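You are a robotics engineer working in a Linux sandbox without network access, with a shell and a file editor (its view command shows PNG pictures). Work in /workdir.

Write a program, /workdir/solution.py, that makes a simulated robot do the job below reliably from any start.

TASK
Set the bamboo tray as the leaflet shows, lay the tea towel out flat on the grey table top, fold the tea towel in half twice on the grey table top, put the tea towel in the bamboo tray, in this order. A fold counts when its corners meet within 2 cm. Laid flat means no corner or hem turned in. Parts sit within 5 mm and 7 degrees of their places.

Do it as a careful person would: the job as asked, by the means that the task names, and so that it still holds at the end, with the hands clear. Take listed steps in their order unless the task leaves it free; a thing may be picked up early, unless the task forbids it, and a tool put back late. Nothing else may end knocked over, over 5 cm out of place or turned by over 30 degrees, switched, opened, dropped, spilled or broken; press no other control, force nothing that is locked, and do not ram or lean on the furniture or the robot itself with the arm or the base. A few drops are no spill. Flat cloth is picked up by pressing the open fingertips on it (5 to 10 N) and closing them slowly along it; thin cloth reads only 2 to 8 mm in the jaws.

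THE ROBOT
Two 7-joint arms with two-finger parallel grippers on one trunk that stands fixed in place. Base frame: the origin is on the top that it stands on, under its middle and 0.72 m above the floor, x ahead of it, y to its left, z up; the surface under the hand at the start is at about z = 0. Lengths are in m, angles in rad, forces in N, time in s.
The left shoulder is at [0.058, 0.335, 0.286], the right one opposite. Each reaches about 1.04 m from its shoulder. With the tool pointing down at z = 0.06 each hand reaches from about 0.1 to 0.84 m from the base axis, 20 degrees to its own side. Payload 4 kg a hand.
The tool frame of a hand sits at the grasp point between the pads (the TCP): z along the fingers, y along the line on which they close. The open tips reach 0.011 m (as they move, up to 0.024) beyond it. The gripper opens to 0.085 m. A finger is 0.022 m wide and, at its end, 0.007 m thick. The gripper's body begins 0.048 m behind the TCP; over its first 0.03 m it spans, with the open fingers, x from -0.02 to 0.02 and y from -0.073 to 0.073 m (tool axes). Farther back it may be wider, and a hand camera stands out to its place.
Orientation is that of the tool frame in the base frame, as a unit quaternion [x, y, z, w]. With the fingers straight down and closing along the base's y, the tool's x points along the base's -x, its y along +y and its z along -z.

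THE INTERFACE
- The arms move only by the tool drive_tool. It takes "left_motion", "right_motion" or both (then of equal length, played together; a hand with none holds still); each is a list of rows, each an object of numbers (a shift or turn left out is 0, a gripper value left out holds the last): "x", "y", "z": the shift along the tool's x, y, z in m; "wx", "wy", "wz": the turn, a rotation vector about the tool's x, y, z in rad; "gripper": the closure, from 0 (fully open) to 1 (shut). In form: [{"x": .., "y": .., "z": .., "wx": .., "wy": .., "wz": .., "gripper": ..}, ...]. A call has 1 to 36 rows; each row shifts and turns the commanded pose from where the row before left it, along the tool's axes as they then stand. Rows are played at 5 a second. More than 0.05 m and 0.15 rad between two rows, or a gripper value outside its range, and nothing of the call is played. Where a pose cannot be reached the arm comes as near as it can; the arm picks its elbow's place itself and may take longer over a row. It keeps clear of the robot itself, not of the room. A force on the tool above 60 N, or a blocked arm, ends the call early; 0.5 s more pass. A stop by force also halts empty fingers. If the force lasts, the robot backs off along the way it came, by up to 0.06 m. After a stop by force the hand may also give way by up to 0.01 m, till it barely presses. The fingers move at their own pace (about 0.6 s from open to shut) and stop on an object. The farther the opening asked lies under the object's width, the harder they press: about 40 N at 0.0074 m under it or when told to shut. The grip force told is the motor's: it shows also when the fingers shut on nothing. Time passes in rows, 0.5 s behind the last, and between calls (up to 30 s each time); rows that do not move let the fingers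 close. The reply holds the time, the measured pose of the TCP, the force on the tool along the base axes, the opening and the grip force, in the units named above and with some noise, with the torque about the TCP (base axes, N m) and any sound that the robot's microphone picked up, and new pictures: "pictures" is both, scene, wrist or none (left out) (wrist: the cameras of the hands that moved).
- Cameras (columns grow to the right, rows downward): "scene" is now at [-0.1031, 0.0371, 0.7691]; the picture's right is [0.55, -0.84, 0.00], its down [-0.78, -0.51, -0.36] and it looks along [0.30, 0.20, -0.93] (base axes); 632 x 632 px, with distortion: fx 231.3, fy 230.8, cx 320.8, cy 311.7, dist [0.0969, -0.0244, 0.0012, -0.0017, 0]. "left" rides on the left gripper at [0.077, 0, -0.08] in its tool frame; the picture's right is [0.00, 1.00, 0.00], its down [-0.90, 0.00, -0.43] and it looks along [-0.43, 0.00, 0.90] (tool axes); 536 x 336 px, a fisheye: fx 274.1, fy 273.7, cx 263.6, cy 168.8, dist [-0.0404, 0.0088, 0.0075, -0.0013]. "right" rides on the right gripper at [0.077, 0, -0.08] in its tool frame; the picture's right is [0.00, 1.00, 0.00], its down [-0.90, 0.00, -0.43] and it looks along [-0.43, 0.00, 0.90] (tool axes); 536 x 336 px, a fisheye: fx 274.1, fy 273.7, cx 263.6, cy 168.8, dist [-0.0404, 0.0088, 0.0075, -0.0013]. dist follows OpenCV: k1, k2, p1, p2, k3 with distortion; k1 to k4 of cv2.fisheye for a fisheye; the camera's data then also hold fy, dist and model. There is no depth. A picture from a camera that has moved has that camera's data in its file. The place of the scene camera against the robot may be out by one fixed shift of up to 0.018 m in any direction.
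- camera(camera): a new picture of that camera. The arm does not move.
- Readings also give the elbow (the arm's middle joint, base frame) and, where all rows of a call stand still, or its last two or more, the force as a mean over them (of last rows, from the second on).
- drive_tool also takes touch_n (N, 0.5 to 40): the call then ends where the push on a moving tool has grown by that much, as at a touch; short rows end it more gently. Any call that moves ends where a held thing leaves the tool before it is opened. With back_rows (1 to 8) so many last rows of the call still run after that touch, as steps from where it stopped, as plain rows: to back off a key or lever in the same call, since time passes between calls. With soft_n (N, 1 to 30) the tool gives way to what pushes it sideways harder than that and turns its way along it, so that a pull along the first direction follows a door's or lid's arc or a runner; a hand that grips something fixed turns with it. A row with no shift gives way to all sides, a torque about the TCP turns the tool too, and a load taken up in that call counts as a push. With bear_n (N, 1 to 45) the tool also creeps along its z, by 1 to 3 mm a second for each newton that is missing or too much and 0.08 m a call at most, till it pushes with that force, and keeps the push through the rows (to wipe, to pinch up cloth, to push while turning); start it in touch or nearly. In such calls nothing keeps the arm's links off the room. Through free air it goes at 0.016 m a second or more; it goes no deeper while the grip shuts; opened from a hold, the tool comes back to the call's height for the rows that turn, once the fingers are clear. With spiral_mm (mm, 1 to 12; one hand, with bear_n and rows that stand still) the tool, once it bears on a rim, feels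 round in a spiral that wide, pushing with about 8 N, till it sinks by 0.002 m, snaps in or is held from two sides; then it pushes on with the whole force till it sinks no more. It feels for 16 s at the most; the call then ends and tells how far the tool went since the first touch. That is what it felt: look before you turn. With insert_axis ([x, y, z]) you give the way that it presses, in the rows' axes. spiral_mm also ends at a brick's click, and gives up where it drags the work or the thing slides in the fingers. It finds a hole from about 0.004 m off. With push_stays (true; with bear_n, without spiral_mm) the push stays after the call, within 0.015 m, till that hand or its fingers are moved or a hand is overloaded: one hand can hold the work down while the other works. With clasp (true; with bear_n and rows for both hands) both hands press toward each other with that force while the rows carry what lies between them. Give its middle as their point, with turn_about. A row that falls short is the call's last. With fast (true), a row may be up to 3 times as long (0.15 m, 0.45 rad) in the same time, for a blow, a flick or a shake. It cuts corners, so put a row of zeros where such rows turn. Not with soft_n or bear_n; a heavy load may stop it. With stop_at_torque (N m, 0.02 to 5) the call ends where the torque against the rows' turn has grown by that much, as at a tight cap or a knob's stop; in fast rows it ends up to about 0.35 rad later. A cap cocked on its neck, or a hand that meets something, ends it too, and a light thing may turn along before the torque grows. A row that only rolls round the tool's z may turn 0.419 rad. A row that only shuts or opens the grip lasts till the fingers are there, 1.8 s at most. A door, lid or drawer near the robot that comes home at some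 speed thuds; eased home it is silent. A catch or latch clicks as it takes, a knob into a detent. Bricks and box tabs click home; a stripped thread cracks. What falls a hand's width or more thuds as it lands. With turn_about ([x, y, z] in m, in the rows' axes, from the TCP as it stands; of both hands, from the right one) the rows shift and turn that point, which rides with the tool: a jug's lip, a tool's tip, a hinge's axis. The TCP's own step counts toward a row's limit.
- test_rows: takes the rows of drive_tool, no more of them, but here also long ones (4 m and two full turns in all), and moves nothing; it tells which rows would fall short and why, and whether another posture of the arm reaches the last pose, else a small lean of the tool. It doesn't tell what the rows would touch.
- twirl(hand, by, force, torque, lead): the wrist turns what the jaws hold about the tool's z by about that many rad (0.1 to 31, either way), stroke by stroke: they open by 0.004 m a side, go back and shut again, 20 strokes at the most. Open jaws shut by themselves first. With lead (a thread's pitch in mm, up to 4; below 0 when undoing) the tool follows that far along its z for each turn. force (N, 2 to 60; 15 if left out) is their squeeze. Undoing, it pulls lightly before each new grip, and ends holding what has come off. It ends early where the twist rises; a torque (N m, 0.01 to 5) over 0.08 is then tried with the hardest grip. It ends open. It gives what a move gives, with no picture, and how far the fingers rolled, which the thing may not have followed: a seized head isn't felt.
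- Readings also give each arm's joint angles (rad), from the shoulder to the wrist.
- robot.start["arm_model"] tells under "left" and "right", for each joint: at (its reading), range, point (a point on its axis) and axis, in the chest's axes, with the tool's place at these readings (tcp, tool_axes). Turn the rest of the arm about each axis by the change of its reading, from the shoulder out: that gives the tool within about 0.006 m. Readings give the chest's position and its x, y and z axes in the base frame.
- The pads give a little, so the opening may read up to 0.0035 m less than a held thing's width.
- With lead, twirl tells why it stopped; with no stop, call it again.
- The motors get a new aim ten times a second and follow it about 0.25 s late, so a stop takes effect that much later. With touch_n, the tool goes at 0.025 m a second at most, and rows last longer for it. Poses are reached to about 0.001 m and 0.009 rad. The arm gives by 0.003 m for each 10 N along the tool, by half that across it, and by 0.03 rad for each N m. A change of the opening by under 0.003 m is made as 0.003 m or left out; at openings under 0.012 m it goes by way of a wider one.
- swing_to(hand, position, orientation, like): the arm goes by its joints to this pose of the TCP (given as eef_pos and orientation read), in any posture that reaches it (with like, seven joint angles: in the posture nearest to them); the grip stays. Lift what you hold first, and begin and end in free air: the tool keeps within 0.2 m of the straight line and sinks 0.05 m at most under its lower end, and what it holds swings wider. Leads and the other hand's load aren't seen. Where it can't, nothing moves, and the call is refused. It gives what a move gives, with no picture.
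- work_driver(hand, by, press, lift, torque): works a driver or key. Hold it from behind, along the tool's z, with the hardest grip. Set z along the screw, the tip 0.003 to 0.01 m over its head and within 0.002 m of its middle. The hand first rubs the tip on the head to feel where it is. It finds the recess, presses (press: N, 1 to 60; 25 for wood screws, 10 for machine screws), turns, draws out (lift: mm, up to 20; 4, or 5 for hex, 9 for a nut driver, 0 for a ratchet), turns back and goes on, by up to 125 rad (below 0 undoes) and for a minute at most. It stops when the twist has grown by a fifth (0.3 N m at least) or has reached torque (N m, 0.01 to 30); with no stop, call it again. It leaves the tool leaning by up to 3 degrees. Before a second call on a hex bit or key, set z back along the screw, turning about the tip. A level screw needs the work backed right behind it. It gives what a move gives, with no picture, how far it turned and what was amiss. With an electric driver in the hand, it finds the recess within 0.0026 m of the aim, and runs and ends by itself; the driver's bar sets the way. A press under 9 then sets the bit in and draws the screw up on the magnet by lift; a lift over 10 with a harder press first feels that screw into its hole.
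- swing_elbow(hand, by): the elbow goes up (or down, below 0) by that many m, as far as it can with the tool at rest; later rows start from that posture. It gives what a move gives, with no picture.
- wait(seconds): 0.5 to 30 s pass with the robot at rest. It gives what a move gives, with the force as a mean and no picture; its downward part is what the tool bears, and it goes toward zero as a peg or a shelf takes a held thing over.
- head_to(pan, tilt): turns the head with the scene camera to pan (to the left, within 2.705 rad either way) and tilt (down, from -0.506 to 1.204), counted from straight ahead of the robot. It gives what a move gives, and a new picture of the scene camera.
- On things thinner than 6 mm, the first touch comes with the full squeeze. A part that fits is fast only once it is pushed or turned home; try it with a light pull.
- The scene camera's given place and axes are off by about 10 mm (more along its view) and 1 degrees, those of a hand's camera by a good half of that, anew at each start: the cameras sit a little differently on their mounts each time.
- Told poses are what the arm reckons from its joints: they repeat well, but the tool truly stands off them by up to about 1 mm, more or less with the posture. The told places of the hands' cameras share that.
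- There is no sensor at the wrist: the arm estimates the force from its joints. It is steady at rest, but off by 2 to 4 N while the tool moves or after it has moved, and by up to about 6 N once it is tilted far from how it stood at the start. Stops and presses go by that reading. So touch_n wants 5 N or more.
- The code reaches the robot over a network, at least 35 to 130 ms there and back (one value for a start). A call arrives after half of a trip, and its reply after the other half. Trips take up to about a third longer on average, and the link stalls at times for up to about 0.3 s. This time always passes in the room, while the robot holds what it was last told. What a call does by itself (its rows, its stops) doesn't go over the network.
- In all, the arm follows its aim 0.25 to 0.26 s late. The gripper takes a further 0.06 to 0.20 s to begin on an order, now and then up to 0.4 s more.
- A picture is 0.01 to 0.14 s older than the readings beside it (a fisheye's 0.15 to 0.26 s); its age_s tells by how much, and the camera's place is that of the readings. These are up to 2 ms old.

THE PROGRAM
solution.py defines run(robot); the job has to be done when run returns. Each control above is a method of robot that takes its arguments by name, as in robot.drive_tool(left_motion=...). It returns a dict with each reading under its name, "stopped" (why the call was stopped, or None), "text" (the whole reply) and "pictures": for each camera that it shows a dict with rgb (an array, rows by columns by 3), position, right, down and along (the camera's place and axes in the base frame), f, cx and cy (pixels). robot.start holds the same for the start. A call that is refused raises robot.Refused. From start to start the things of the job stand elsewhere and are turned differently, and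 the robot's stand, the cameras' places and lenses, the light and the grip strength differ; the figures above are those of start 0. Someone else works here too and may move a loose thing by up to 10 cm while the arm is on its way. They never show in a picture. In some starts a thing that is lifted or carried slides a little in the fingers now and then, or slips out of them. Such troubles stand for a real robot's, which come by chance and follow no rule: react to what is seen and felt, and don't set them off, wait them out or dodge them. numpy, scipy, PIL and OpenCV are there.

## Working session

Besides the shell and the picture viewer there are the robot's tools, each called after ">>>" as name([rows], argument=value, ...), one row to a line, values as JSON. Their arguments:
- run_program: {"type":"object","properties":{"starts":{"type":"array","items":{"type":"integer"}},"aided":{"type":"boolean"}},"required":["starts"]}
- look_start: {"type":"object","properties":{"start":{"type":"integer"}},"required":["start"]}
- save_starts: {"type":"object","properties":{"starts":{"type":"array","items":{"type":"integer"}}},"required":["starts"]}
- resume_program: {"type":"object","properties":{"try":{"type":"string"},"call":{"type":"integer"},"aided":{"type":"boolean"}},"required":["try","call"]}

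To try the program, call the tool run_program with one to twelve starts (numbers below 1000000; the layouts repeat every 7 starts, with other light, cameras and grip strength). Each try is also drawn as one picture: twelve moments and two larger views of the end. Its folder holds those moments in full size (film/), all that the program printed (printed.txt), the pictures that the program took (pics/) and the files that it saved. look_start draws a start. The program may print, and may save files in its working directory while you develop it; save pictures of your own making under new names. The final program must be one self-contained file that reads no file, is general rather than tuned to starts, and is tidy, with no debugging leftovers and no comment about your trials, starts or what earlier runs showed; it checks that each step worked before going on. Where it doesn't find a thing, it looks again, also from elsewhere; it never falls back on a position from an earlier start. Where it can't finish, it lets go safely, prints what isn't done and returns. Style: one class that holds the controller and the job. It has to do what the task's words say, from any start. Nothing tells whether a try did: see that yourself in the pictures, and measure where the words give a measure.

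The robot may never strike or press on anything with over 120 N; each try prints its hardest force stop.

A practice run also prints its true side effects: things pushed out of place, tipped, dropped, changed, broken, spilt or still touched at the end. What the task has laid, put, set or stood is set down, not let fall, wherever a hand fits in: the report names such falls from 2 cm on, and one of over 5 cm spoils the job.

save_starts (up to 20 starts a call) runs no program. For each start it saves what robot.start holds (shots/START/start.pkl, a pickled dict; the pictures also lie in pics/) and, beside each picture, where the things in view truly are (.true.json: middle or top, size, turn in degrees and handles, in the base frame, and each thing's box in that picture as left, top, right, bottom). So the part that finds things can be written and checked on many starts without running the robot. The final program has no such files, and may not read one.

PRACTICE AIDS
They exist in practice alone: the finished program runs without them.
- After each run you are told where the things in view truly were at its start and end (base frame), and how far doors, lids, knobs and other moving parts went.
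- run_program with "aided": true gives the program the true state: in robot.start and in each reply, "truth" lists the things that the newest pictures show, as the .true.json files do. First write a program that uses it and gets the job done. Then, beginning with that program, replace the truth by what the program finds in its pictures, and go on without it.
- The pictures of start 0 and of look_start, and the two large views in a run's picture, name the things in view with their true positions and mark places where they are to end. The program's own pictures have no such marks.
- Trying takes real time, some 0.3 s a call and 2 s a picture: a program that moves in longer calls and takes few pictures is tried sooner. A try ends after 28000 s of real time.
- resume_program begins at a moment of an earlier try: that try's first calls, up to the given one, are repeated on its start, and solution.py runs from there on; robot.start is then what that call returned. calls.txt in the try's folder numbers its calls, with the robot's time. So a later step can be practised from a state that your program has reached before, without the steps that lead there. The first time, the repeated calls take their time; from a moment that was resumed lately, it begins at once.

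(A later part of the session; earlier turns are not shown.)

```bash
cd /workdir && cat src/50_cloth.py src/55_spread.py
```

```text
    # ------------------------------------------------------------------ seeing the towel

    def towel_map(self, view, centre, half, z=0.003):
        """The table round the centre from above: its points, their redness and their brightness."""
        points = self.grid(centre, half, self.PIXEL)
        colours = np.log((self.sample(view, self.lifted(points, z)) + 10) / (self.table_colour(view) + 10))
        red = ndimage.gaussian_filter(np.minimum(colours @ [1, -2.5, 1.5], colours @ [1, -1, 0]), 0.8)
        smooth = ndimage.gaussian_filter(np.nan_to_num(red), 1)
        peaks = (smooth == ndimage.maximum_filter(smooth, 9)) & (smooth > 0.3)
        if peaks.sum() < 3:
            return None
        level = np.percentile(red[peaks & np.isfinite(red)], 70)
        weights = np.maximum(smooth - 0.45 * level, 0)
        sums = [ndimage.uniform_filter(weights * part, 7) for part in (points[..., 0], points[..., 1], 1)]
        peaks &= smooth > 0.55 * level
        towel = dict(points=points, red=red, light=colours[..., 0],
                     dots=np.column_stack([part[peaks] / sums[2][peaks] for part in sums[:2]]))
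        self.trace_stripes(towel)
        towel["lattice"] = self.lattice(towel)
        return towel

    def map_values(self, towel, layer, points):
        columns, rows = np.moveaxis((points - towel["points"][0, 0]) / self.PIXEL, -1, 0)
        return ndimage.map_coordinates(towel[layer], [rows, columns], order=1, cval=np.nan)

    def trace_stripes(self, towel):
        """Adds to the map the four stripes of each crossing, which of them end at a hem, and the towel's area."""
        dots, radii = towel["dots"], np.arange(0.0, 0.062, 0.001)
        fan = self.heading(np.radians(np.arange(0, 360, 4)))
        rays = self.map_values(towel, "red", dots[:, None, None] + fan[:, None] * radii[:, None])
        lines = np.nan_to_num(rays[..., 10:30]).clip(0, 0.2).sum(-1).reshape(-1, 2, 45).sum(1)
        first = lines.argmax(1)
        across = first[:, None] + np.arange(16, 30)
        second = first + 16 + np.take_along_axis(lines, across % 45, 1).argmax(1)
        picks = np.column_stack([first, second, first + 45, second + 45]) % 90
        ways, rays = fan[picks], np.take_along_axis(rays, picks[..., None], 1)
        limit = max(0.03, 0.5 * np.percentile(np.nan_to_num(rays[..., 20]), 65))
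        lengths = radii[np.argmax(~(rays > limit) | (radii == radii[-1]), -1)]

        ends = dots[:, None] + ways * lengths[..., None]
        patch = self.grid(np.zeros(2), 0.008, 0.004).reshape(-1, 2)
        beyond = self.map_values(towel, "red", (ends + 0.016 * ways)[:, :, None] + patch).max(-1)
        free = (lengths > 0.007) & (lengths < 0.033) & (beyond < 1.2 * limit)
        owners, outward = np.nonzero(free)[0], ways[free]
        offsets = dots[owners] - dots[owners, None]
        beside = (np.abs(np.linalg.norm(offsets, axis=-1) - self.PITCH) < 0.01) & (outward @ outward.T > 0.85) \
            & (np.abs((offsets * outward).sum(-1)) < 0.016) & (np.abs(lengths[free] - lengths[free][:, None]) < 0.008)
        hems = np.full(free.shape, -1)
        hems[free] = connected_components(beside, directed=False)[1]
        for hem in np.unique(hems[free]):
            if np.median(np.abs(lengths[hems == hem][:, None] - self.MARGINS).min(1)) > 0.003:
                hems[hems == hem] = -1

        near = np.linalg.norm(towel["points"][:, :, None] - dots, axis=-1).min(-1) < 0.06
        stripes = ndimage.binary_opening(near & (towel["red"] > limit))
        apart = ndimage.distance_transform_edt(~stripes) * self.PIXEL > 0.025
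        area = ndimage.binary_fill_holes(ndimage.distance_transform_edt(~apart) * self.PIXEL > 0.025)
        towel.update(ways=ways, lengths=lengths, hems=hems, stripes=stripes, area=area)

    def hem_points(self, towel):
        """For each stripe that ends at a hem: a point to pinch it at, the way out, and the hem's number.

        Fourth comes how many stripes show on both hems of the corner that the stripe is next to, if any;
        there the point keeps its distance from the other hem, too.
        """
        hems = towel["hems"]
        counts = np.bincount(hems.ravel() + 1)[hems + 1] * (hems >= 0)
        dots, arms = np.nonzero(counts > 1)
        ahead, beside = (towel["ways"] * ((counts > 1) * (towel["lengths"] - inset - self.deeper))[..., None]
                         for inset in (0.016, 0.022))
        points = towel["dots"][dots] + ahead[dots, arms] + beside[dots, arms - 1] + beside[dots, arms - 3]
        corners = np.minimum(counts[dots, arms], np.maximum(counts[dots, arms - 1], counts[dots, arms - 3]))
        return points, towel["ways"][dots, arms], hems[dots, arms], corners

    def crossings_beside(self, towel, hem):
        """The row of crossings next to a hem, as far as it shows, also where the hem lies on another layer."""
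        dots, ways = towel["dots"], towel["ways"]
        row = np.argwhere(towel["hems"] == hem).tolist()
        for dot, arm in row:
            for side in (1, 3):
                gaps = np.linalg.norm(dots - dots[dot] - self.PITCH * ways[dot, arm - side], axis=1)
                likeness = ways[gaps.argmin()] @ ways[dot, arm]
                beside = [gaps.argmin(), likeness.argmax()]
                if gaps.min() < 0.009 and likeness.max() > 0.96 and beside not in row:
                    row.append(beside)
        return dots[[dot for dot, _ in row]]

    def rim_points(self, towel):
        """Points a little inside the towel's outline."""
        outline = max(self.outlines(towel["area"]), key=len)
        points = towel["points"][outline[::5, 0, 1], outline[::5, 0, 0]]
        return points + (0.014 + 1.5 * self.deeper) * self.heading(self.bearing(points.mean(0) - points))

    def towel_axes(self, towel):
        """Unit vectors along the stripes: the first near the table edge's direction, the second pointing inward."""
        turns = np.exp(4j * (self.bearing(towel["ways"]) - self.edge[0]))
        return self.heading(self.edge[0] + np.angle(turns.sum()) / 4 + np.array([0, np.pi / 2]))

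    def lattice(self, towel):
        """The top layer's crossings as an array, in their order along the towel's axes; NaN where one doesn't show."""
        dots, axes = towel["dots"], self.towel_axes(towel)
        drooping = self.on_table(dots)[:, 1] < 0.002
        queue = [np.linalg.norm(dots - dots.mean(0), axis=1).argmin()]
        cells = {queue[0]: (0, 0)}
        for dot in queue:
            for step in ((1, 0), (0, 1), (-1, 0), (0, -1)):
                way = step @ axes + towel["ways"][dot, np.argmax(towel["ways"][dot] @ (step @ axes))]
                gaps = np.linalg.norm(dots - dots[dot] - self.PITCH * way / np.linalg.norm(way), axis=1)
                if gaps.min() < 0.009 and gaps.argmin() not in cells and not drooping[gaps.argmin()]:
                    cells[gaps.argmin()] = np.add(cells[dot], step)
                    queue.append(gaps.argmin())
        cells = np.array(list(cells.values()))
        lattice = np.full((*np.ptp(cells, axis=0) + 1, 2), np.nan)
        lattice[tuple((cells - cells.min(0)).T)] = dots[queue]
        return lattice

    def lattice_point(self, lattice, cell):
        """Where the cloth lies at these lattice coordinates, going by the crossings near them."""
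        cells = np.argwhere(np.isfinite(lattice[..., 0]))
        weights = 1 / (0.5 + np.linalg.norm(cells - cell, axis=1)[:, None]) ** 2
        terms = np.column_stack([np.ones(len(cells)), cells - cell])
        return np.linalg.lstsq(terms * weights, lattice[tuple(cells.T)] * weights, rcond=None)[0][0]

    def stripe_ends(self, towel, axis, end):
        """How far the stripes run on beyond the lattice's low (0) or high (1) end of this axis, in any layer."""
        rows = np.moveaxis(towel["lattice"], axis, 0)[::1 - 2 * end]
        outer, inner = (np.array([self.lattice_point(rows, (row, k)) for k in range(rows.shape[1])]) for row in (0, 1))
        ways, radii = self.heading(self.bearing(outer - inner))[:, None], np.arange(0, 0.07, 0.001)
        rays = np.max([self.map_values(towel, "red", outer[:, None] + ways * radii[:, None] + self.turned(ways, np.pi / 2) * aside)
                       for aside in np.linspace(-0.012, 0.012, 7)], axis=0)
        red = rays > 0.5 * np.nanmedian(self.map_values(towel, "red", (outer + inner) / 2))
        return radii[np.argmin(ndimage.grey_closing(red, (1, 7)) & (radii < radii[-1]), 1)]

    def margins(self, towel):
        """How far the hems lie beyond the outer crossings: for each of the towel's axes, backward and forward."""
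        return np.array([[np.median(self.stripe_ends(towel, axis, end)) for end in (0, 1)] for axis in (0, 1)])

    def towel_corners(self, towel, margins):
        """The corners of the top layer, indexed by the low (0) or high (1) end of each of the towel's axes."""
        lattice = towel["lattice"]
        cells = margins / self.PITCH * [-1, 1] + np.outer(np.subtract(lattice.shape[:2], 1), [0, 1])
        return np.array([[self.lattice_point(lattice, (x, y)) for y in cells[1]] for x in cells[0]])

    def lies_open(self, towel):
        """Whether nearly all crossings show in their lattice."""
        shown = np.isfinite(towel["lattice"][..., 0])
        return sorted(shown.shape) == sorted(self.LATTICE) and shown.sum() >= shown.size - 2

    def cloth_reach(self, towel, point, way):
        """How far beyond the point the cloth's outline lies along the way."""
        steps = np.arange(0.025, -0.036, -0.001)
        light, red = (self.map_values(towel, layer, point + np.outer(steps, way)) for layer in ("light", "red"))
        table = np.fmax.accumulate(np.minimum(light, 0.1))
        return steps[np.argmax((light > table + 0.06) | (red > 0.15) | (steps == steps[-1]))]

    def turned_in(self, towel):
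        """How much is missing from the open towel's hems where that is most, and from each of its corners."""
        margins = self.margins(towel)
        hems = [margins[axis, end] - self.stripe_ends(towel, axis, end).min() for axis, end in np.ndindex(2, 2)]
        hems += list(self.PITCH - margins.sum(1))
        places, steps = self.towel_corners(towel, margins), np.arange(-0.012, 0.03, 0.001)
        corners = np.zeros((2, 2))
        for ends in np.ndindex(2, 2):
            line = places[ends] + np.outer(steps, (1 - 2 * np.array(ends)) @ self.towel_axes(towel))
            light, red = (self.map_values(towel, layer, line) for layer in ("light", "red"))
            corners[ends] = steps[np.argmax((light > light[:4].mean() + 0.08) | (red > 0.15) | (steps == steps[-1]))]
        self.note('missing',np.array(hems)*1e3,corners.ravel()*1e3)
        return max(hems), corners

    def towel_bounds(self, towel):
        """The towel's axes, and the least and the greatest coordinates along them that any layer reaches."""
        axes = self.towel_axes(towel)
        return axes, *np.percentile(towel["points"][towel["stripes"]] @ axes.T, (0.2, 99.8), axis=0)

    def outer_corner(self, towel, ends):
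        """The corner of the outline round all layers, at the low (0) or high (1) end of each of the towel's axes."""
        ways = self.towel_axes(towel) * (2 * np.array(ends) - 1)[:, None]
        places = towel["points"][towel["stripes"]] @ ways.T
        near = np.linalg.norm(places - places[places.sum(1).argmax()], axis=1) < 0.06
        return np.percentile(places[near], 99, axis=0) @ ways

    def is_folded(self, towel, size, corners):
        """Whether the folded towel has this size, and its layers meet at these corners (ends: top layer's margins)."""
        if towel is None or min(towel["lattice"].shape[:2]) < 3:
            return False
        _, low, high = self.towel_bounds(towel)
        gaps = [self.stripe_ends(towel, axis, ends[axis])[-ends[1 - axis]] - margins[axis]
                for ends, margins in corners.items() for axis in (0, 1)]
        self.note('folded', (high - low - size) * 1e3, np.array(gaps) * 1e3, towel['lattice'].shape)
        return np.abs(high - low - size).max() < 0.024 and np.abs(gaps).max() < 0.02

    # ------------------------------------------------------------------ spreading the towel

    def park(self, *hands):
        """Takes the hands up and out of the way."""
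        spots = {"left": self.over(0.68, 0.34, 0.33), "right": self.over(-0.08, -0.26, 0.3, -60)}
        ways = {}
        for hand in hands:
            pose = self.here(hand)
            ways[hand] = [self.reachable(hand, self.pose(pose, max(pose[2], 0.2), pose[3], pose[4:])), spots[hand]]
        self.follow(ways, opening=0.085)
        for hand in hands:
            if abs(self.state[hand + "_joint angles"][2]) > 0.9:
                self.swing(hand, spots[hand])

    def see_towel(self):
        """The map of the free part of the table, or None if the towel doesn't show there."""
        middle = self.spot(0.31, 0.2)
        if self.on_table(self.here("left"))[0] < 0.6 or self.here("left")[2] < 0.3:
            self.park("left")
        self.rise("right", 0.15)
        self.move("right", self.viewpoint("right", self.lifted(middle, 0), 0.36, self.edge[0]), opening=0.085)
        return self.towel_map(self.look("right"), middle, 0.34)

    def can_pinch(self, hand, point, yaw):
        pose = self.reachable(hand, self.pose(point, 0.024, yaw), level=True)
        points = self.hand_points(pose, self.PINCH + self.deeper)
        off_board = np.abs(self.turned(points[points[:, 2] < 0.01, :2] - self.board[:2], -self.board[2])) > self.BOARD + 0.005
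        return off_board.any(1).all() and self.clearance(points) > 0.006 and self.posture(hand, pose) is not None

    def pinch(self, poses, opening):
        """Presses the open fingertips on the cloth and closes them slowly along it.

        False if a hand has none; the next pinch is then wider, and farther in from the hem.
        """
        def at(*heights):
            return {hand: [self.reachable(hand, self.pose(pose, z, pose[3]), level=z < 0.1) for z in heights]
                    for hand, pose in poses.items()}

        opening += self.deeper
        self.follow(at(0.2, 0.07, 0.038), opening=opening)
        self.follow(at(self.tip_reach(opening) + 0.004), step=0.004, touch_n=5)
        closing = [{"gripper": self.closure(width)} for width in np.linspace(opening, 0, 1 + round(opening / 0.0095))[1:]]
        self.drive({hand: [{}] * 3 + closing + [{}] for hand in poses}, bear_n=8)
        self.follow({hand: [self.raised(self.here(hand), 0.008)] for hand in poses})
        caught = all(self.has_cloth(hand) for hand in poses)
        self.deeper = 0.0 if caught else min(self.deeper + 0.008, 0.024)
        if not caught:
            self.let_go(list(poses))
        return caught

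    def has_cloth(self, hand):
        return 0.0012 < self.width(hand) < 0.03

    def let_go(self, hands, opening=0.04):
        """Opens the fingers a little and draws them back along their length."""
        self.set_opening(hands, opening, rows=2)
        self.follow({hand: [self.here(hand) - np.r_[0.05 * self.tool_axes(self.here(hand))[:, 2], 0, 0, 0]]
                     for hand in hands}, step=0.02)

    def comb_out(self, hands, forward):
        """Lets go of a hem just above the table; the rear fingers brush its pinched parts forward and press them flat."""
        starts = {hand: self.here(hand) for hand in hands}
        tips = {hand: pose[:2] + self.tip_reach(0) * self.tool_axes(pose)[:2, 2] for hand, pose in starts.items()}

        def at(ahead, more=0.0):
            return {hand: [self.reachable(hand, self.pose(tips[hand] + ahead * forward, 0.035 + more, pose[3]), level=True)]
                    for hand, pose in starts.items()}

        self.set_opening(hands, 0.03, rows=3)
        self.follow(at(0.032), step=0.01)
        self.drive({hand: [{}] * 6 for hand in hands}, bear_n=8)
        self.follow(at(0.032, 0.05), step=0.02)

    def iron(self, corner, outward, z=0.0):
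        """Holds the cloth with one fingertip and strokes the other out over the corner, which opens and flattens it."""
        anchor = corner - 0.088 * outward
        reach = self.bearing(anchor - self.foot("right"))
        yaw = reach + self.wrap(2 * (self.bearing(outward) + np.pi / 2 - reach)) / 2
        lean = self.reachable("right", self.pose(anchor + 0.04 * outward, 0.02, yaw), level=True)[4:]

        def at(width, z):
            rise = np.interp(width, (0.05, 0.057, 0.072, 0.08), (0, 0.012, 0.006, 0))
            pose = self.pose(anchor, 0, yaw, lean + np.arcsin(rise / width) * outward)
            _, sideways, down = self.tool_axes(pose).T
            sideways = sideways * np.sign(sideways[:2] @ outward)
            return np.r_[self.lifted(anchor, z) + (width / 2 + 0.0035) * sideways - self.tip_reach(width) * down, pose[3:]]

        widths = list(takewhile(lambda width: self.clearance(self.hand_points(at(width, z), width)) > 0,
                                np.linspace(0.03, 0.085, 17)[1:]))
        if not widths:
            return
        self.move("right", self.reachable("right", at(0.03, 0.07)), at(0.03, z + 0.008), opening=0.03)
        self.drive({"right": [{}] * 7}, bear_n=6)
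        z = self.here("right")[2] - at(0.03, 0)[2]
        self.move("right", *(at(width, z) for width in widths), opening=widths[-1], gradually=True, bear_n=6)
        self.rise("right", 0.08)

    def iron_corners(self, towel, corners):
        """Irons these corners of the towel, each given by the low (0) or high (1) end of its axes."""
        places, axes = self.towel_corners(towel, self.margins(towel)), self.towel_axes(towel)
        for ends in corners:
            self.iron(places[ends], (2 * np.array(ends) - 1) @ axes / np.sqrt(2))

    def trail(self, hand):
        """Lays the towel that hangs from one hand across the free table, so that it trails behind the hand."""
        pose = self.here(hand)
        way = [(0.15, 0.02, 0.41), (0.18, 0.05, 0.36), (0.31, 0.21, 0.2), (0.42, 0.36, 0.036)]
        way = [self.pose(pose, max(pose[2], 0.3), pose[3], pose[4:])] + [self.over(*place, -37) for place in way]
        self.move(hand, *(self.reachable(hand, pose, level=pose[2] < 0.1) for pose in way), step=0.03)
        self.let_go([hand], 0.03)

    def search_towel(self):
        """The map of the towel, wherever it lies on the table."""
        self.park("right")
        self.rise("left", 0.25)
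        for along, inward in ((0.89, 0.4), (0.85, 0.15), (0.6, 0.25), (0.85, 0.6), (0.3, 0.3), (0.1, 0.3)):
            target = self.spot(along, inward)
            towel = self.towel_map(self.look_at("left", self.lifted(target, 0), 0.27, self.edge[0]), target, 0.3)
            if towel is not None and len(towel["dots"]) > 5:
                return towel
        raise RuntimeError("the tea towel was not found")

    def draw_out(self, towel):
        """Takes the towel by its plainest corner, or else far from where it was held, and trails it across the table."""
        middle = towel["dots"].mean(0)
        grips = [(0.1 * corner, point, self.bearing(way) - np.pi / 2)
                 for point, way, _, corner in zip(*self.hem_points(towel)) if corner > 2]
        grips += [(0.5 * min(np.linalg.norm(point - place) for place in self.held or [middle]), point, self.bearing(middle - point))
                  for point in self.rim_points(towel)]
        for _, point, yaw in sorted(grips, key=lambda grip: -grip[0] - 0.02 * self.random.random()):
            yaw += np.pi * (abs(self.wrap(yaw - self.bearing(point - self.foot("left")))) > 2.7)
            if self.can_pinch("left", point, yaw):
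                break
        else:
            raise RuntimeError("the tea towel lies out of reach")
        self.note('draw',self.on_table(point))
        self.park("right")
        if self.pinch({"left": self.pose(point, 0, yaw)}, self.PINCH):
            along, inward = self.on_table(middle)
            way = [self.pose(point, 0.1, yaw), self.pose((point + middle) / 2, 0.3, yaw)]
            if along > 0.5:
                way += [self.over(along - 0.02, inward - 0.05, 0.48, -37), self.over(along - 0.07, 0.18, 0.49, -37)]
            self.move("left", *(self.reachable("left", pose) for pose in way + [self.over(0.35, 0.11, 0.49, -37)]))
            self.trail("left")

    def pair(self, middle, z, direction, span, skew):
        """Poses for both hands on a line through the middle, the left one toward the direction, cameras inward."""
        half = span / 2 * self.heading(direction)
        return {"left": self.reachable("left", self.pose(middle + half, z, direction + np.pi + skew), level=z < 0.1),
                "right": self.reachable("right", self.pose(middle - half, z, direction + skew), level=z < 0.1)}

    def follow_pairs(self, *pairs, **options):
        return self.follow({hand: [pair[hand] for pair in pairs] for hand in HANDS}, **options)

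    def choose_grips(self, options):
        """Of the scored pairs of points the best that both hands can pinch, or None."""
        slant = self.edge[0] + np.pi / 4
        for score, *points in sorted(options, key=lambda option: -option[0])[:200]:
            right, left = sorted(points, key=lambda point: point @ self.heading(slant))
            middle, direction, span = (left + right) / 2, self.bearing(left - right), np.linalg.norm(left - right)
            direction, skew = slant + self.wrap(direction - slant), 0.45 * (span < 0.225)
            if span > 0.15 and np.all(np.abs(self.on_table([left, right]) - [0.285, 0.225]) < 0.22) and all(
                    self.can_pinch(hand, pose[:2], pose[3])
                    for hand, pose in self.pair(middle, 0.024, direction, span, skew).items()):
                self.note('grips',score,self.on_table(middle),np.degrees(direction-self.edge[0]),span)
                return middle, direction, span, skew
        return None

    def hem_grips(self, towel):
        """Grips at the ends of the longest stretch of one hem, or None.

        A hem may run on over another layer to the end of the outline; where its row of crossings doesn't show, it
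        counts for less. Hems toward the table's edge and the tray are liked best: the towel is then laid down turned
        over, which bends the pinched creases back.
        """
        (points, ways, hems, corners), rim = self.hem_points(towel), self.rim_points(towel)
        options = []
        for hem in np.unique(hems):
            own, way = points[hems == hem], self.heading(self.bearing(ways[hems == hem].sum(0)))
            along, middle = self.turned(way, np.pi / 2), own.mean(0)
            row = self.crossings_beside(towel, hem) @ along
            grips = [(point, -0.5 * abs((point - middle) @ way)) for point in rim[np.abs((rim - middle) @ way) < 0.03]]
            grips += [(point, 0.12 * (corner > 1)) for point, corner in zip(own, corners[hems == hem])]
            liking = 0.03 * way @ self.heading(self.edge[0] - np.pi / 4)
            for (first, bonus), (second, other_bonus) in combinations(grips, 2):
                stretch = np.sort([first @ along, second @ along])
                unseen = max(row.min() - stretch[0], 0) + max(stretch[1] - row.max(), 0)
                if 0.16 < np.ptp(stretch) < 0.35 and unseen < 0.6 * np.ptp(stretch):
                    score = np.ptp(stretch) - 0.5 * unseen + bonus + other_bonus + liking
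                    options.append((score + 0.01 * self.random.random(), first, second))
        return self.choose_grips(options)

    def diagonal_grips(self, towel):
        """Grips at two opposite corners, or None unless the towel's outline is long enough to reach from one to the other."""
        options = [(np.linalg.norm(first - second), first, second) for first, second in combinations(self.rim_points(towel), 2)]
        return self.choose_grips([option for option in options if option[0] > 0.33])

    def sweep(self, end, direction, span, skew, sense, way):
        """Lays down what hangs from both hands, going by way of these distances before the end and these heights."""
        forward = sense * self.heading(direction + np.pi / 2)
        if all(self.has_cloth(hand) for hand in HANDS):
            self.follow_pairs(*(self.pair(end - back * forward, z, direction, span, skew) for back, z in way), step=0.025)
        return self.lay_down(forward)

    def lay_out(self, middle, direction, span, skew):
        """Lifts the pinched towel with both hands, pulls it taut between them and lays it down behind them.

        Held by a hem, it is drawn in over the table's edge, which combs out the low hem.
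        False if it has ended up trailing from one hand.
        """
        centre, slant = self.spot(0.283, 0.198), self.edge[0] + np.pi / 4
        self.follow_pairs(self.pair(middle, 0.12, direction, span - 0.006, skew),
                          self.pair((middle + centre) / 2, 0.28, (direction + slant) / 2, span - 0.006, skew),
                          self.pair(centre, 0.39, slant, span - 0.006, skew))
        if all(self.has_cloth(hand) for hand in HANDS):
            self.follow_pairs(self.pair(centre, 0.39, slant, 0.43, skew), step=0.0013, touch_n=5)
        span = np.linalg.norm(self.here("left")[:2] - self.here("right")[:2]) - 0.005
        self.note('span',span,self.width('left'),self.width('right'))
        if span > 0.35:
            return self.sweep(centre, slant, span, skew, 1,
                              [(0.25, 0.39), (0.25, 0.27), (0.17, 0.21), (0.085, 0.135), (0.04, 0.085), (0, 0.034)])
        along, inward, z = min(0.304, 0.466 - span / 2), 0.32, 0.225
        if span < 0.275:
            along, inward, z = max(0.305, 0.435 - span / 2), 0.37, 0.305
        return self.sweep(self.spot(along, inward), self.edge[0], span, skew, 1,
                          [(inward + 0.05, 0.39), (inward + 0.05, z), (inward - 0.11, z), (0.06, 0.075), (0, 0.036)])

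    def lay_down(self, forward):
        """Ends a move with both hands; False where one has lost its hold, so that the other had to trail the towel."""
        holders = [hand for hand in HANDS if self.has_cloth(hand)]
        if len(holders) == 2 and self.here("left")[2] < 0.06:
            self.comb_out(HANDS, forward)
            return True
        idle = [hand for hand in HANDS if hand not in holders[:1]]
        self.let_go(idle)
        self.park(*idle)
        for hand in holders[:1]:
            self.trail(hand)
        return False

    def lies_ready(self, towel):
        """Whether the towel lies open on the free table, with its long sides along the table's edge."""
        if towel is None or not self.lies_open(towel):
            return False
        along, inward = self.on_table(self.towel_corners(towel, self.margins(towel))).T
        self.note('ready',along,inward)
        return 0.108 < along.min() < along.max() < 0.502 and 0 < inward.min() < inward.max() < 0.4 \
            and np.ptp(along) > np.ptp(inward) + 0.04

    def spread_towel(self):
        """Picks the towel up and lays it down till it lies flat; gives its map.

        When laying no longer brings more of its crossings to light, it is drawn out anew by another part.
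        """
        most, idle, allowed = 0, 0, 0.012
        for _ in range(40):
            towel = self.see_towel()
            self.mark('SEEN')
            if self.lies_ready(towel):
                hems, corners = self.turned_in(towel)
                if max(hems, corners.max()) < 0.035:
                    self.iron_corners(towel, [ends for ends in np.ndindex(2, 2) if ends[1] or corners[ends] > 0.008])
                    towel = self.see_towel()
                    self.mark('IRONED')
                    if self.lies_ready(towel) and max(map(np.max, self.turned_in(towel))) < allowed:
                        return towel
                    allowed = min(allowed + 0.003, 0.022)
            shown = 0 if towel is None else len(towel["dots"])
            grips = None
            if shown <= 5:
                towel = self.search_towel()
            elif most == 0:
                grips = self.diagonal_grips(towel) or self.hem_grips(towel)
            elif shown > most + 3 or idle < (2 if shown < 48 else 8):
                grips = self.hem_grips(towel)
            if grips is None:
                self.draw_out(towel)
                most = 0
            elif self.pinch(self.pair(grips[0], 0.024, *grips[1:]), self.PINCH):
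                idle = 1 if shown > most + 3 else idle + 1
                most = max(most, shown) if self.lay_out(*grips) else 0
            self.held = [self.here(hand)[:2] for hand in HANDS if self.here(hand)[2] < 0.15]
        raise RuntimeError("the tea towel could not be laid flat")
```

```bash
cd /workdir && cat src/20_camera.py src/25_table.py src/30_tray.py src/40_board.py
```

```text
    # ------------------------------------------------------------------ cameras

    def look(self, camera):
        """A picture taken once the arms have settled."""
        self.state = self.robot.wait(seconds=0.5)
        view = dict(self.robot.camera(camera=camera)["pictures"][camera], camera=camera)
        if camera in HANDS:
            view.update(pose=self.here(camera), width=self.width(camera))
        return view

    def viewpoint(self, hand, target, distance, yaw):
        """A pose within reach from which the hand's camera has the target in the middle of its free view."""
        away = self.heading(self.bearing(target[:2] - self.foot(hand)))
        if np.linalg.norm(target[:2] - self.foot(hand)) < 0.35:
            away = -away
        for tip in np.arange(0, 1.1, 0.06):
            pose = self.pose(target, 0, yaw, tip * away)
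            pose[:3] = target - self.tool_axes(pose) @ [0.05 - 0.25 * distance, 0, distance]
            if self.posture(hand, pose) is not None:
                break
        return pose

    def look_at(self, hand, target, distance, yaw):
        self.move(hand, self.viewpoint(hand, target, distance, yaw))
        return self.look(hand)

    def camera_frame(self, view, mount=None):
        mount = self.mounts[view["camera"]] if mount is None else mount
        axes = np.column_stack([view["right"], view["down"], view["along"]])
        return view["position"] + axes @ mount[:3], axes @ cv2.Rodrigues(mount[3:])[0]

    def project(self, view, points):
        position, axes = self.camera_frame(view)
        x, y, z = np.moveaxis((points - position) @ axes, -1, 0)
        k = view["dist"]
        if view["model"] == "fisheye":
            radius = np.hypot(x, y) + 1e-9
            angle = np.arctan2(radius, z)
            scale = angle * np.polyval([k[3], k[2], k[1], k[0], 1], angle ** 2) / radius
            a, b, outside = x * scale, y * scale, angle > 1.08
        else:
            x, y = x / np.maximum(z, 0.01), y / np.maximum(z, 0.01)
            square = x * x + y * y
            scale = np.polyval([k[4], k[1], k[0], 1], square)
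            a = x * scale + 2 * k[2] * x * y + k[3] * (square + 2 * x * x)
            b = y * scale + 2 * k[3] * x * y + k[2] * (square + 2 * y * y)
            outside = square > 3.5
        pixels = np.stack([view["f"] * a + view["cx"], view["fy"] * b + view["cy"]], -1)
        return np.where(outside[..., None], -99.0, pixels)

    def unhidden(self, view):
        """The picture as floats, blank (NaN) where the camera's own fingers stand in it."""
        picture = view["rgb"].astype(np.float32)
        if view["camera"] in HANDS:
            gap, tip = view["width"] / 2, self.tip_reach(view["width"])
            links = [(0.0125, gap - 0.001, gap + 0.009, tip + 0.001), (0.0125, gap - 0.001, gap + 0.016, tip - 0.038),
                     (0.021, 0.7 * gap - 0.008, 0.6 * gap + 0.042, -0.042), (0.021, 0, 0.07, -0.056)]
            hidden = np.zeros(picture.shape[:2], np.uint8)
            for side in (-1, 1):
                for pair in zip(links, links[1:]):
                    box = np.array([[x, side * y, z] for half, *ys, z in pair for x in (-half, half) for y in ys])
                    pixels = self.project(view, view["pose"][:3] + box @ self.tool_axes(view["pose"]).T)
                    cv2.fillConvexPoly(hidden, cv2.convexHull(pixels[pixels[:, 0] > -99].astype(np.int32)), 1)
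            picture[hidden > 0] = np.nan
        return picture

    def sample(self, view, points):
        """The colours that the picture shows at a two-dimensional array of points; NaN where it shows none."""
        pixels = self.project(view, points).astype(np.float32)
        return cv2.remap(self.unhidden(view), pixels, None, cv2.INTER_LINEAR, borderValue=(np.nan,) * 3)

    @staticmethod
    def grid(centre, half, pitch):
        """Points round the centre, with x growing along the columns and y along the rows."""
        steps = np.arange(-round(half / pitch), round(half / pitch) + 1) * pitch
        return np.stack(np.meshgrid(steps, steps), -1) + centre[:2]

    @staticmethod
    def brightness(colours):
        return colours.mean(-1) / (np.nansum(colours) / (np.isfinite(colours).sum() + 1) + 1)

    @staticmethod
    def warmth(colours):
        return (colours[..., 0] - colours[..., 2]) / (colours.sum(-1) + 20)

    def edge_points(self, view, shade, points, normals, reach):
        """Where the shade rises most steeply along each normal, and whether that is a clear edge."""
        steps = np.linspace(-reach, reach, 41)
        normals = self.lifted(normals, 0)
        profiles = shade(self.sample(view, points[:, None] + steps[:, None] * normals[:, None]))
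        slopes = ndimage.gaussian_filter1d(profiles, max(1, 0.016 / reach), axis=1, order=1, mode="nearest")
        seen = np.isfinite(slopes).all(1)
        slopes = np.nan_to_num(slopes)
        best = slopes[:, 1:-1].argmax(1) + 1
        before, peak, after = (slopes[np.arange(len(points)), best + k] for k in (-1, 0, 1))
        shifts = steps[best] + np.clip((before - after) / (2 * (before - 2 * peak + after) - 1e-9), -1, 1) * reach / 20
        return points + shifts[:, None] * normals, seen & (peak > 0.001) & (peak > before) & (peak > after)

    @staticmethod
    def outlines(mask):
        return cv2.findContours(mask.astype(np.uint8), cv2.RETR_EXTERNAL, cv2.CHAIN_APPROX_NONE)[0]

    def best_rectangle(self, mask, points, size):
        """Middle and turn (x, y, yaw) of the patch in the mask that is a rectangle of these half sides, or None."""
        best, least = None, 0.022
        for outline in self.outlines(ndimage.binary_opening(mask, iterations=2)):
            corners = points[outline[:, 0, 1], outline[:, 0, 0]].astype(np.float32)
            middle, sides, turn = cv2.minAreaRect(corners)
            for halves, quarter in ((sides, 0), (sides[::-1], 90)):
                error = np.abs(np.divide(halves, 2) - size).max()
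                if error < least and cv2.contourArea(corners) > 0.55 * sides[0] * sides[1]:
                    best, least = np.r_[middle, np.radians(turn + quarter)], error
        return best

    # ------------------------------------------------------------------ the table

    def spot(self, along, inward):
        """The point so far along the table's free edge, counted from the robot, and so far in from that edge."""
        return self.turned(np.stack([along, np.add(inward, self.edge[1])], -1), self.edge[0])

    def on_table(self, points):
        """The inverse of spot."""
        return self.turned(np.asarray(points)[..., :2], -self.edge[0]) - [0, self.edge[1]]

    def over(self, along, inward, z, yaw=0.0, lean=0.0, toward=0.0):
        """A pose given on the table, with its angles in degrees from the free edge's direction."""
        yaw, toward = self.edge[0] + np.radians([yaw, toward])
        return self.pose(self.spot(along, inward), z, yaw, np.radians(lean) * self.heading(toward))

    def spot_edge(self, view):
        """Finds the table's free edge roughly: the longest straight step to the dark floor, on the robot's right."""
        points = self.grid(np.array([0.45, 0.0]), 0.6, 0.005)
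        shade = self.brightness(self.sample(view, self.lifted(points, 0)))
        slopes = np.nan_to_num(np.stack([ndimage.gaussian_filter(shade, 1, order=o) for o in ((0, 1), (1, 0))], -1))
        lines = []
        for angle in np.radians(np.arange(0, 90, 0.5)):
            inward = self.heading(angle + np.pi / 2)
            votes, bounds = np.histogram(points @ inward, 50, (-0.7, -0.2), weights=np.tanh(10 * slopes @ inward))
            lines.append((votes.max(), angle, bounds[votes.argmax()] + 0.005))
        self.edge = np.array(max(lines)[1:])
        return max(lines)[0] > 100

    def fit_edge(self, views):
        """Measures the free edge closely; False if it doesn't show as a straight line."""
        along = np.arange(0.1, 0.7, 0.01)
        normals = np.tile(self.heading(self.edge[0] + np.pi / 2), (len(along), 1))
        for reach in (0.06, 0.008):
            points = self.lifted(self.spot(along, 0 * along), 0)
            edges = [self.edge_points(view, self.brightness, points, normals, reach) for view in views]
            found = np.vstack([places[clear, :2] for places, clear in edges])
            if len(found) < 20:
                return False
            fit = least_squares(lambda edge: found @ self.heading(edge[0] + np.pi / 2) - edge[1], self.edge,
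                                loss="cauchy", f_scale=reach / 8)
            self.edge = fit.x
        return np.median(np.abs(fit.fun)) < 0.002

    def table_colour(self, view):
        """The colour that the grey table top has in this picture."""
        along, inward = np.meshgrid(np.arange(-0.1, 0.95, 0.01), np.arange(0.01, 0.46, 0.01))
        colours = self.sample(view, self.lifted(self.spot(along, inward), 0)).reshape(-1, 3)
        colours = colours[np.isfinite(colours).all(1)]
        warmth = self.warmth(colours)
        return np.median(colours[warmth <= np.percentile(warmth, 25) + 0.01], axis=0)

    # ------------------------------------------------------------------ the tray

    def on_tray(self, points, tray=None):
        tray = self.tray if tray is None else tray
        return tray[:2] + self.turned(points, tray[2])

    def spot_tray(self, view):
        """Finds the tray roughly by its colour, and its end with the wells by their shade."""
        points = self.grid(np.array([0.45, 0.2]), 0.65, 0.003)
        warmth = self.warmth(self.sample(view, self.lifted(points, 0.012)))
        tray = self.best_rectangle(warmth - np.nanpercentile(warmth, 30) > 0.15, points, self.TRAY)
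        if tray is None:
            return False

        def likeness(candidate):
            if self.tray is not None:
                return np.cos(candidate[2] - self.tray[2])
            return sum(self.ring_scores([view], self.on_tray(well, candidate), 0.012, self.BLOCK, [radius])[1].max()
                       for well, radius in zip(self.WELLS, self.WELL_RADII))

        self.tray = max((tray, tray + [0, 0, np.pi]), key=likeness)
        return True

    def tray_edges(self, view, reach, wells):
        """Edges of the tray's outline and of the given wells: tray points, normals, camera rays and weights."""
        position, axes = self.camera_frame(view)
        eye = self.turned(position[:2] - self.tray[:2], -self.tray[2])
        features = []
        for normal in self.heading(np.arange(4) * np.pi / 2):
            side = normal * self.TRAY + np.outer(np.linspace(-0.9, 0.9, 25), self.turned(normal, np.pi / 2) * self.TRAY)
            top = np.where(side[:, 1] > 0.07, self.BLOCK, self.RIM) * ((eye - side) @ normal < 0)
            features.append((side, top, np.tile(normal, (25, 1)), lambda colours: -self.warmth(colours), 0.15))
        circle = self.heading(np.arange(40) * np.pi / 20)
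        for well in wells:
            features.append((self.WELLS[well] + self.WELL_RADII[well] * circle, self.BLOCK, circle, self.brightness, 1))
        edges = []
        for points, z, normals, shade, weight in features:
            found, clear = self.edge_points(view, shade, self.lifted(self.on_tray(points), z),
                                            self.turned(normals, self.tray[2]), reach)
            weights = weight / np.linalg.norm(found - position, axis=1)
            edges.append(np.column_stack([self.lifted(points, z), normals, (found - position) @ axes, weights])[clear])
        return np.split(np.vstack(edges), [3, 5, 8], axis=1)

    def fit_tray(self, views, wells, calibrate=False):
        """Fits the tray's place, and if asked the camera's mount, to its edges; False if they don't agree."""
        camera = views[0]["camera"]

        def misses(values, edges):
            parts = []
            for view, (points, normals, rays, weights) in zip(views, edges):
                position, axes = self.camera_frame(view, values[3:] if calibrate else None)
                rays = rays @ axes.T
                found = position[:2] + rays[:, :2] * (points[:, 2:] - position[2]) / rays[:, 2:]
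                offsets = self.turned(found - values[:2], -values[2]) - points[:, :2]
                parts.append((offsets * normals).sum(1) * weights[:, 0])
            return np.concatenate(parts + [0.05 * values[3:]])

        for reach in (0.025, 0.012, 0.006, 0.004, 0.003):
            edges = [self.tray_edges(view, reach, wells if reach < 0.01 else ()) for view in views]
            if sum(len(points) for points, *_ in edges) < 25 * len(views):
                return False
            fit = least_squares(misses, np.r_[self.tray, self.mounts[camera] if calibrate else []], args=(edges,),
                                loss="soft_l1", f_scale=reach / 5)
            self.tray = fit.x[:3]
            if calibrate:
                self.mounts[camera] = fit.x[3:]
        return np.median(np.abs(fit.fun)) < 0.003

    def calibrate(self, hand, sights):
        """Finds how the hand's camera sits on its mount, from views of the empty wells."""
        for _ in range(3):
            self.swing(hand, self.viewpoint(hand, self.lifted(self.tray[:2], 0), 0.28, self.tray[2] - 0.3))
            if self.spot_tray(self.look(hand)):
                views = [self.look_at(hand, self.lifted(self.on_tray(target), self.BLOCK), distance, self.tray[2] + yaw)
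                         for *target, distance, yaw in sights]
                if self.fit_tray(views, range(4), calibrate=True):
                    return
            self.mounts[hand] = np.zeros(6)
            self.spot_tray(self.look("scene"))
        raise RuntimeError("the tray's wells could not be measured")

    def find_tray(self, wells=()):
        """Finds the tray anew from above."""
        for distance, turn in ((0.22, -1.2), (0.32, -0.3), (0.32, 1.0), (0.32, -2.0)):
            view = self.look_at("left", self.lifted(self.on_tray([0, 0.02]), 0), distance, self.edge[0] + turn)
            if self.spot_tray(view) and self.fit_tray([view], wells):
                return
        raise RuntimeError("the tray was not found")

    # ------------------------------------------------------------------ the parts board

    def slide(self, start, way, force):
        """Sets the right hand's open fingertips on something flat and takes it along through the way's poses."""
        self.move("right", self.raised(start, 0.1), self.raised(start, 0.04), opening=0.085)
        self.move("right", start, step=0.004, touch_n=5)
        self.drive({"right": [{}, {}]}, bear_n=force)
        z = self.here("right")[2]
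        self.move("right", *(self.pose(pose, z, pose[3]) for pose in way), step=0.02, bear_n=force)
        self.rise("right", 0.07)

    def find_board(self, expected):
        """The middle and turn of the empty board, which is darker and browner than the table."""
        for distance, turn in ((0.25, -1.4), (0.33, -0.6), (0.33, 0.6)):
            target = self.spot(max(self.on_table(expected)[0], 0.12), 0.14)
            view = self.look_at("right", self.lifted(target, 0), distance, self.edge[0] + turn)
            points = self.grid(target, 0.36, 0.002)
            colours = self.sample(view, self.lifted(points, self.FLOOR))
            warmth = self.warmth(colours) - self.warmth(self.table_colour(view))
            board = self.best_rectangle((warmth > 0.045) & (warmth < 0.16), points, self.BOARD)
            if board is not None:
                return np.r_[board[:2], self.edge[0] + self.wrap(2 * (board[2] - self.edge[0])) / 2]
        raise RuntimeError("the parts board was not found")

    def move_board(self, goal):
        """Slides the board to the goal (x, y, yaw), by its end that is farther from the robot."""
        for _ in range(4):
            start, end = (self.pose(place[:2] + 0.07 * self.heading(place[2]), 0, place[2]) for place in (self.board, goal))
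            self.slide(start, [end], 12)
            self.board = self.find_board(goal)
            self.note('board',self.board,goal)
            if np.linalg.norm(self.board[:2] - goal[:2]) < 0.02 and abs(self.board[2] - goal[2]) < 0.2:
                return
        raise RuntimeError("the parts board could not be slid")
```

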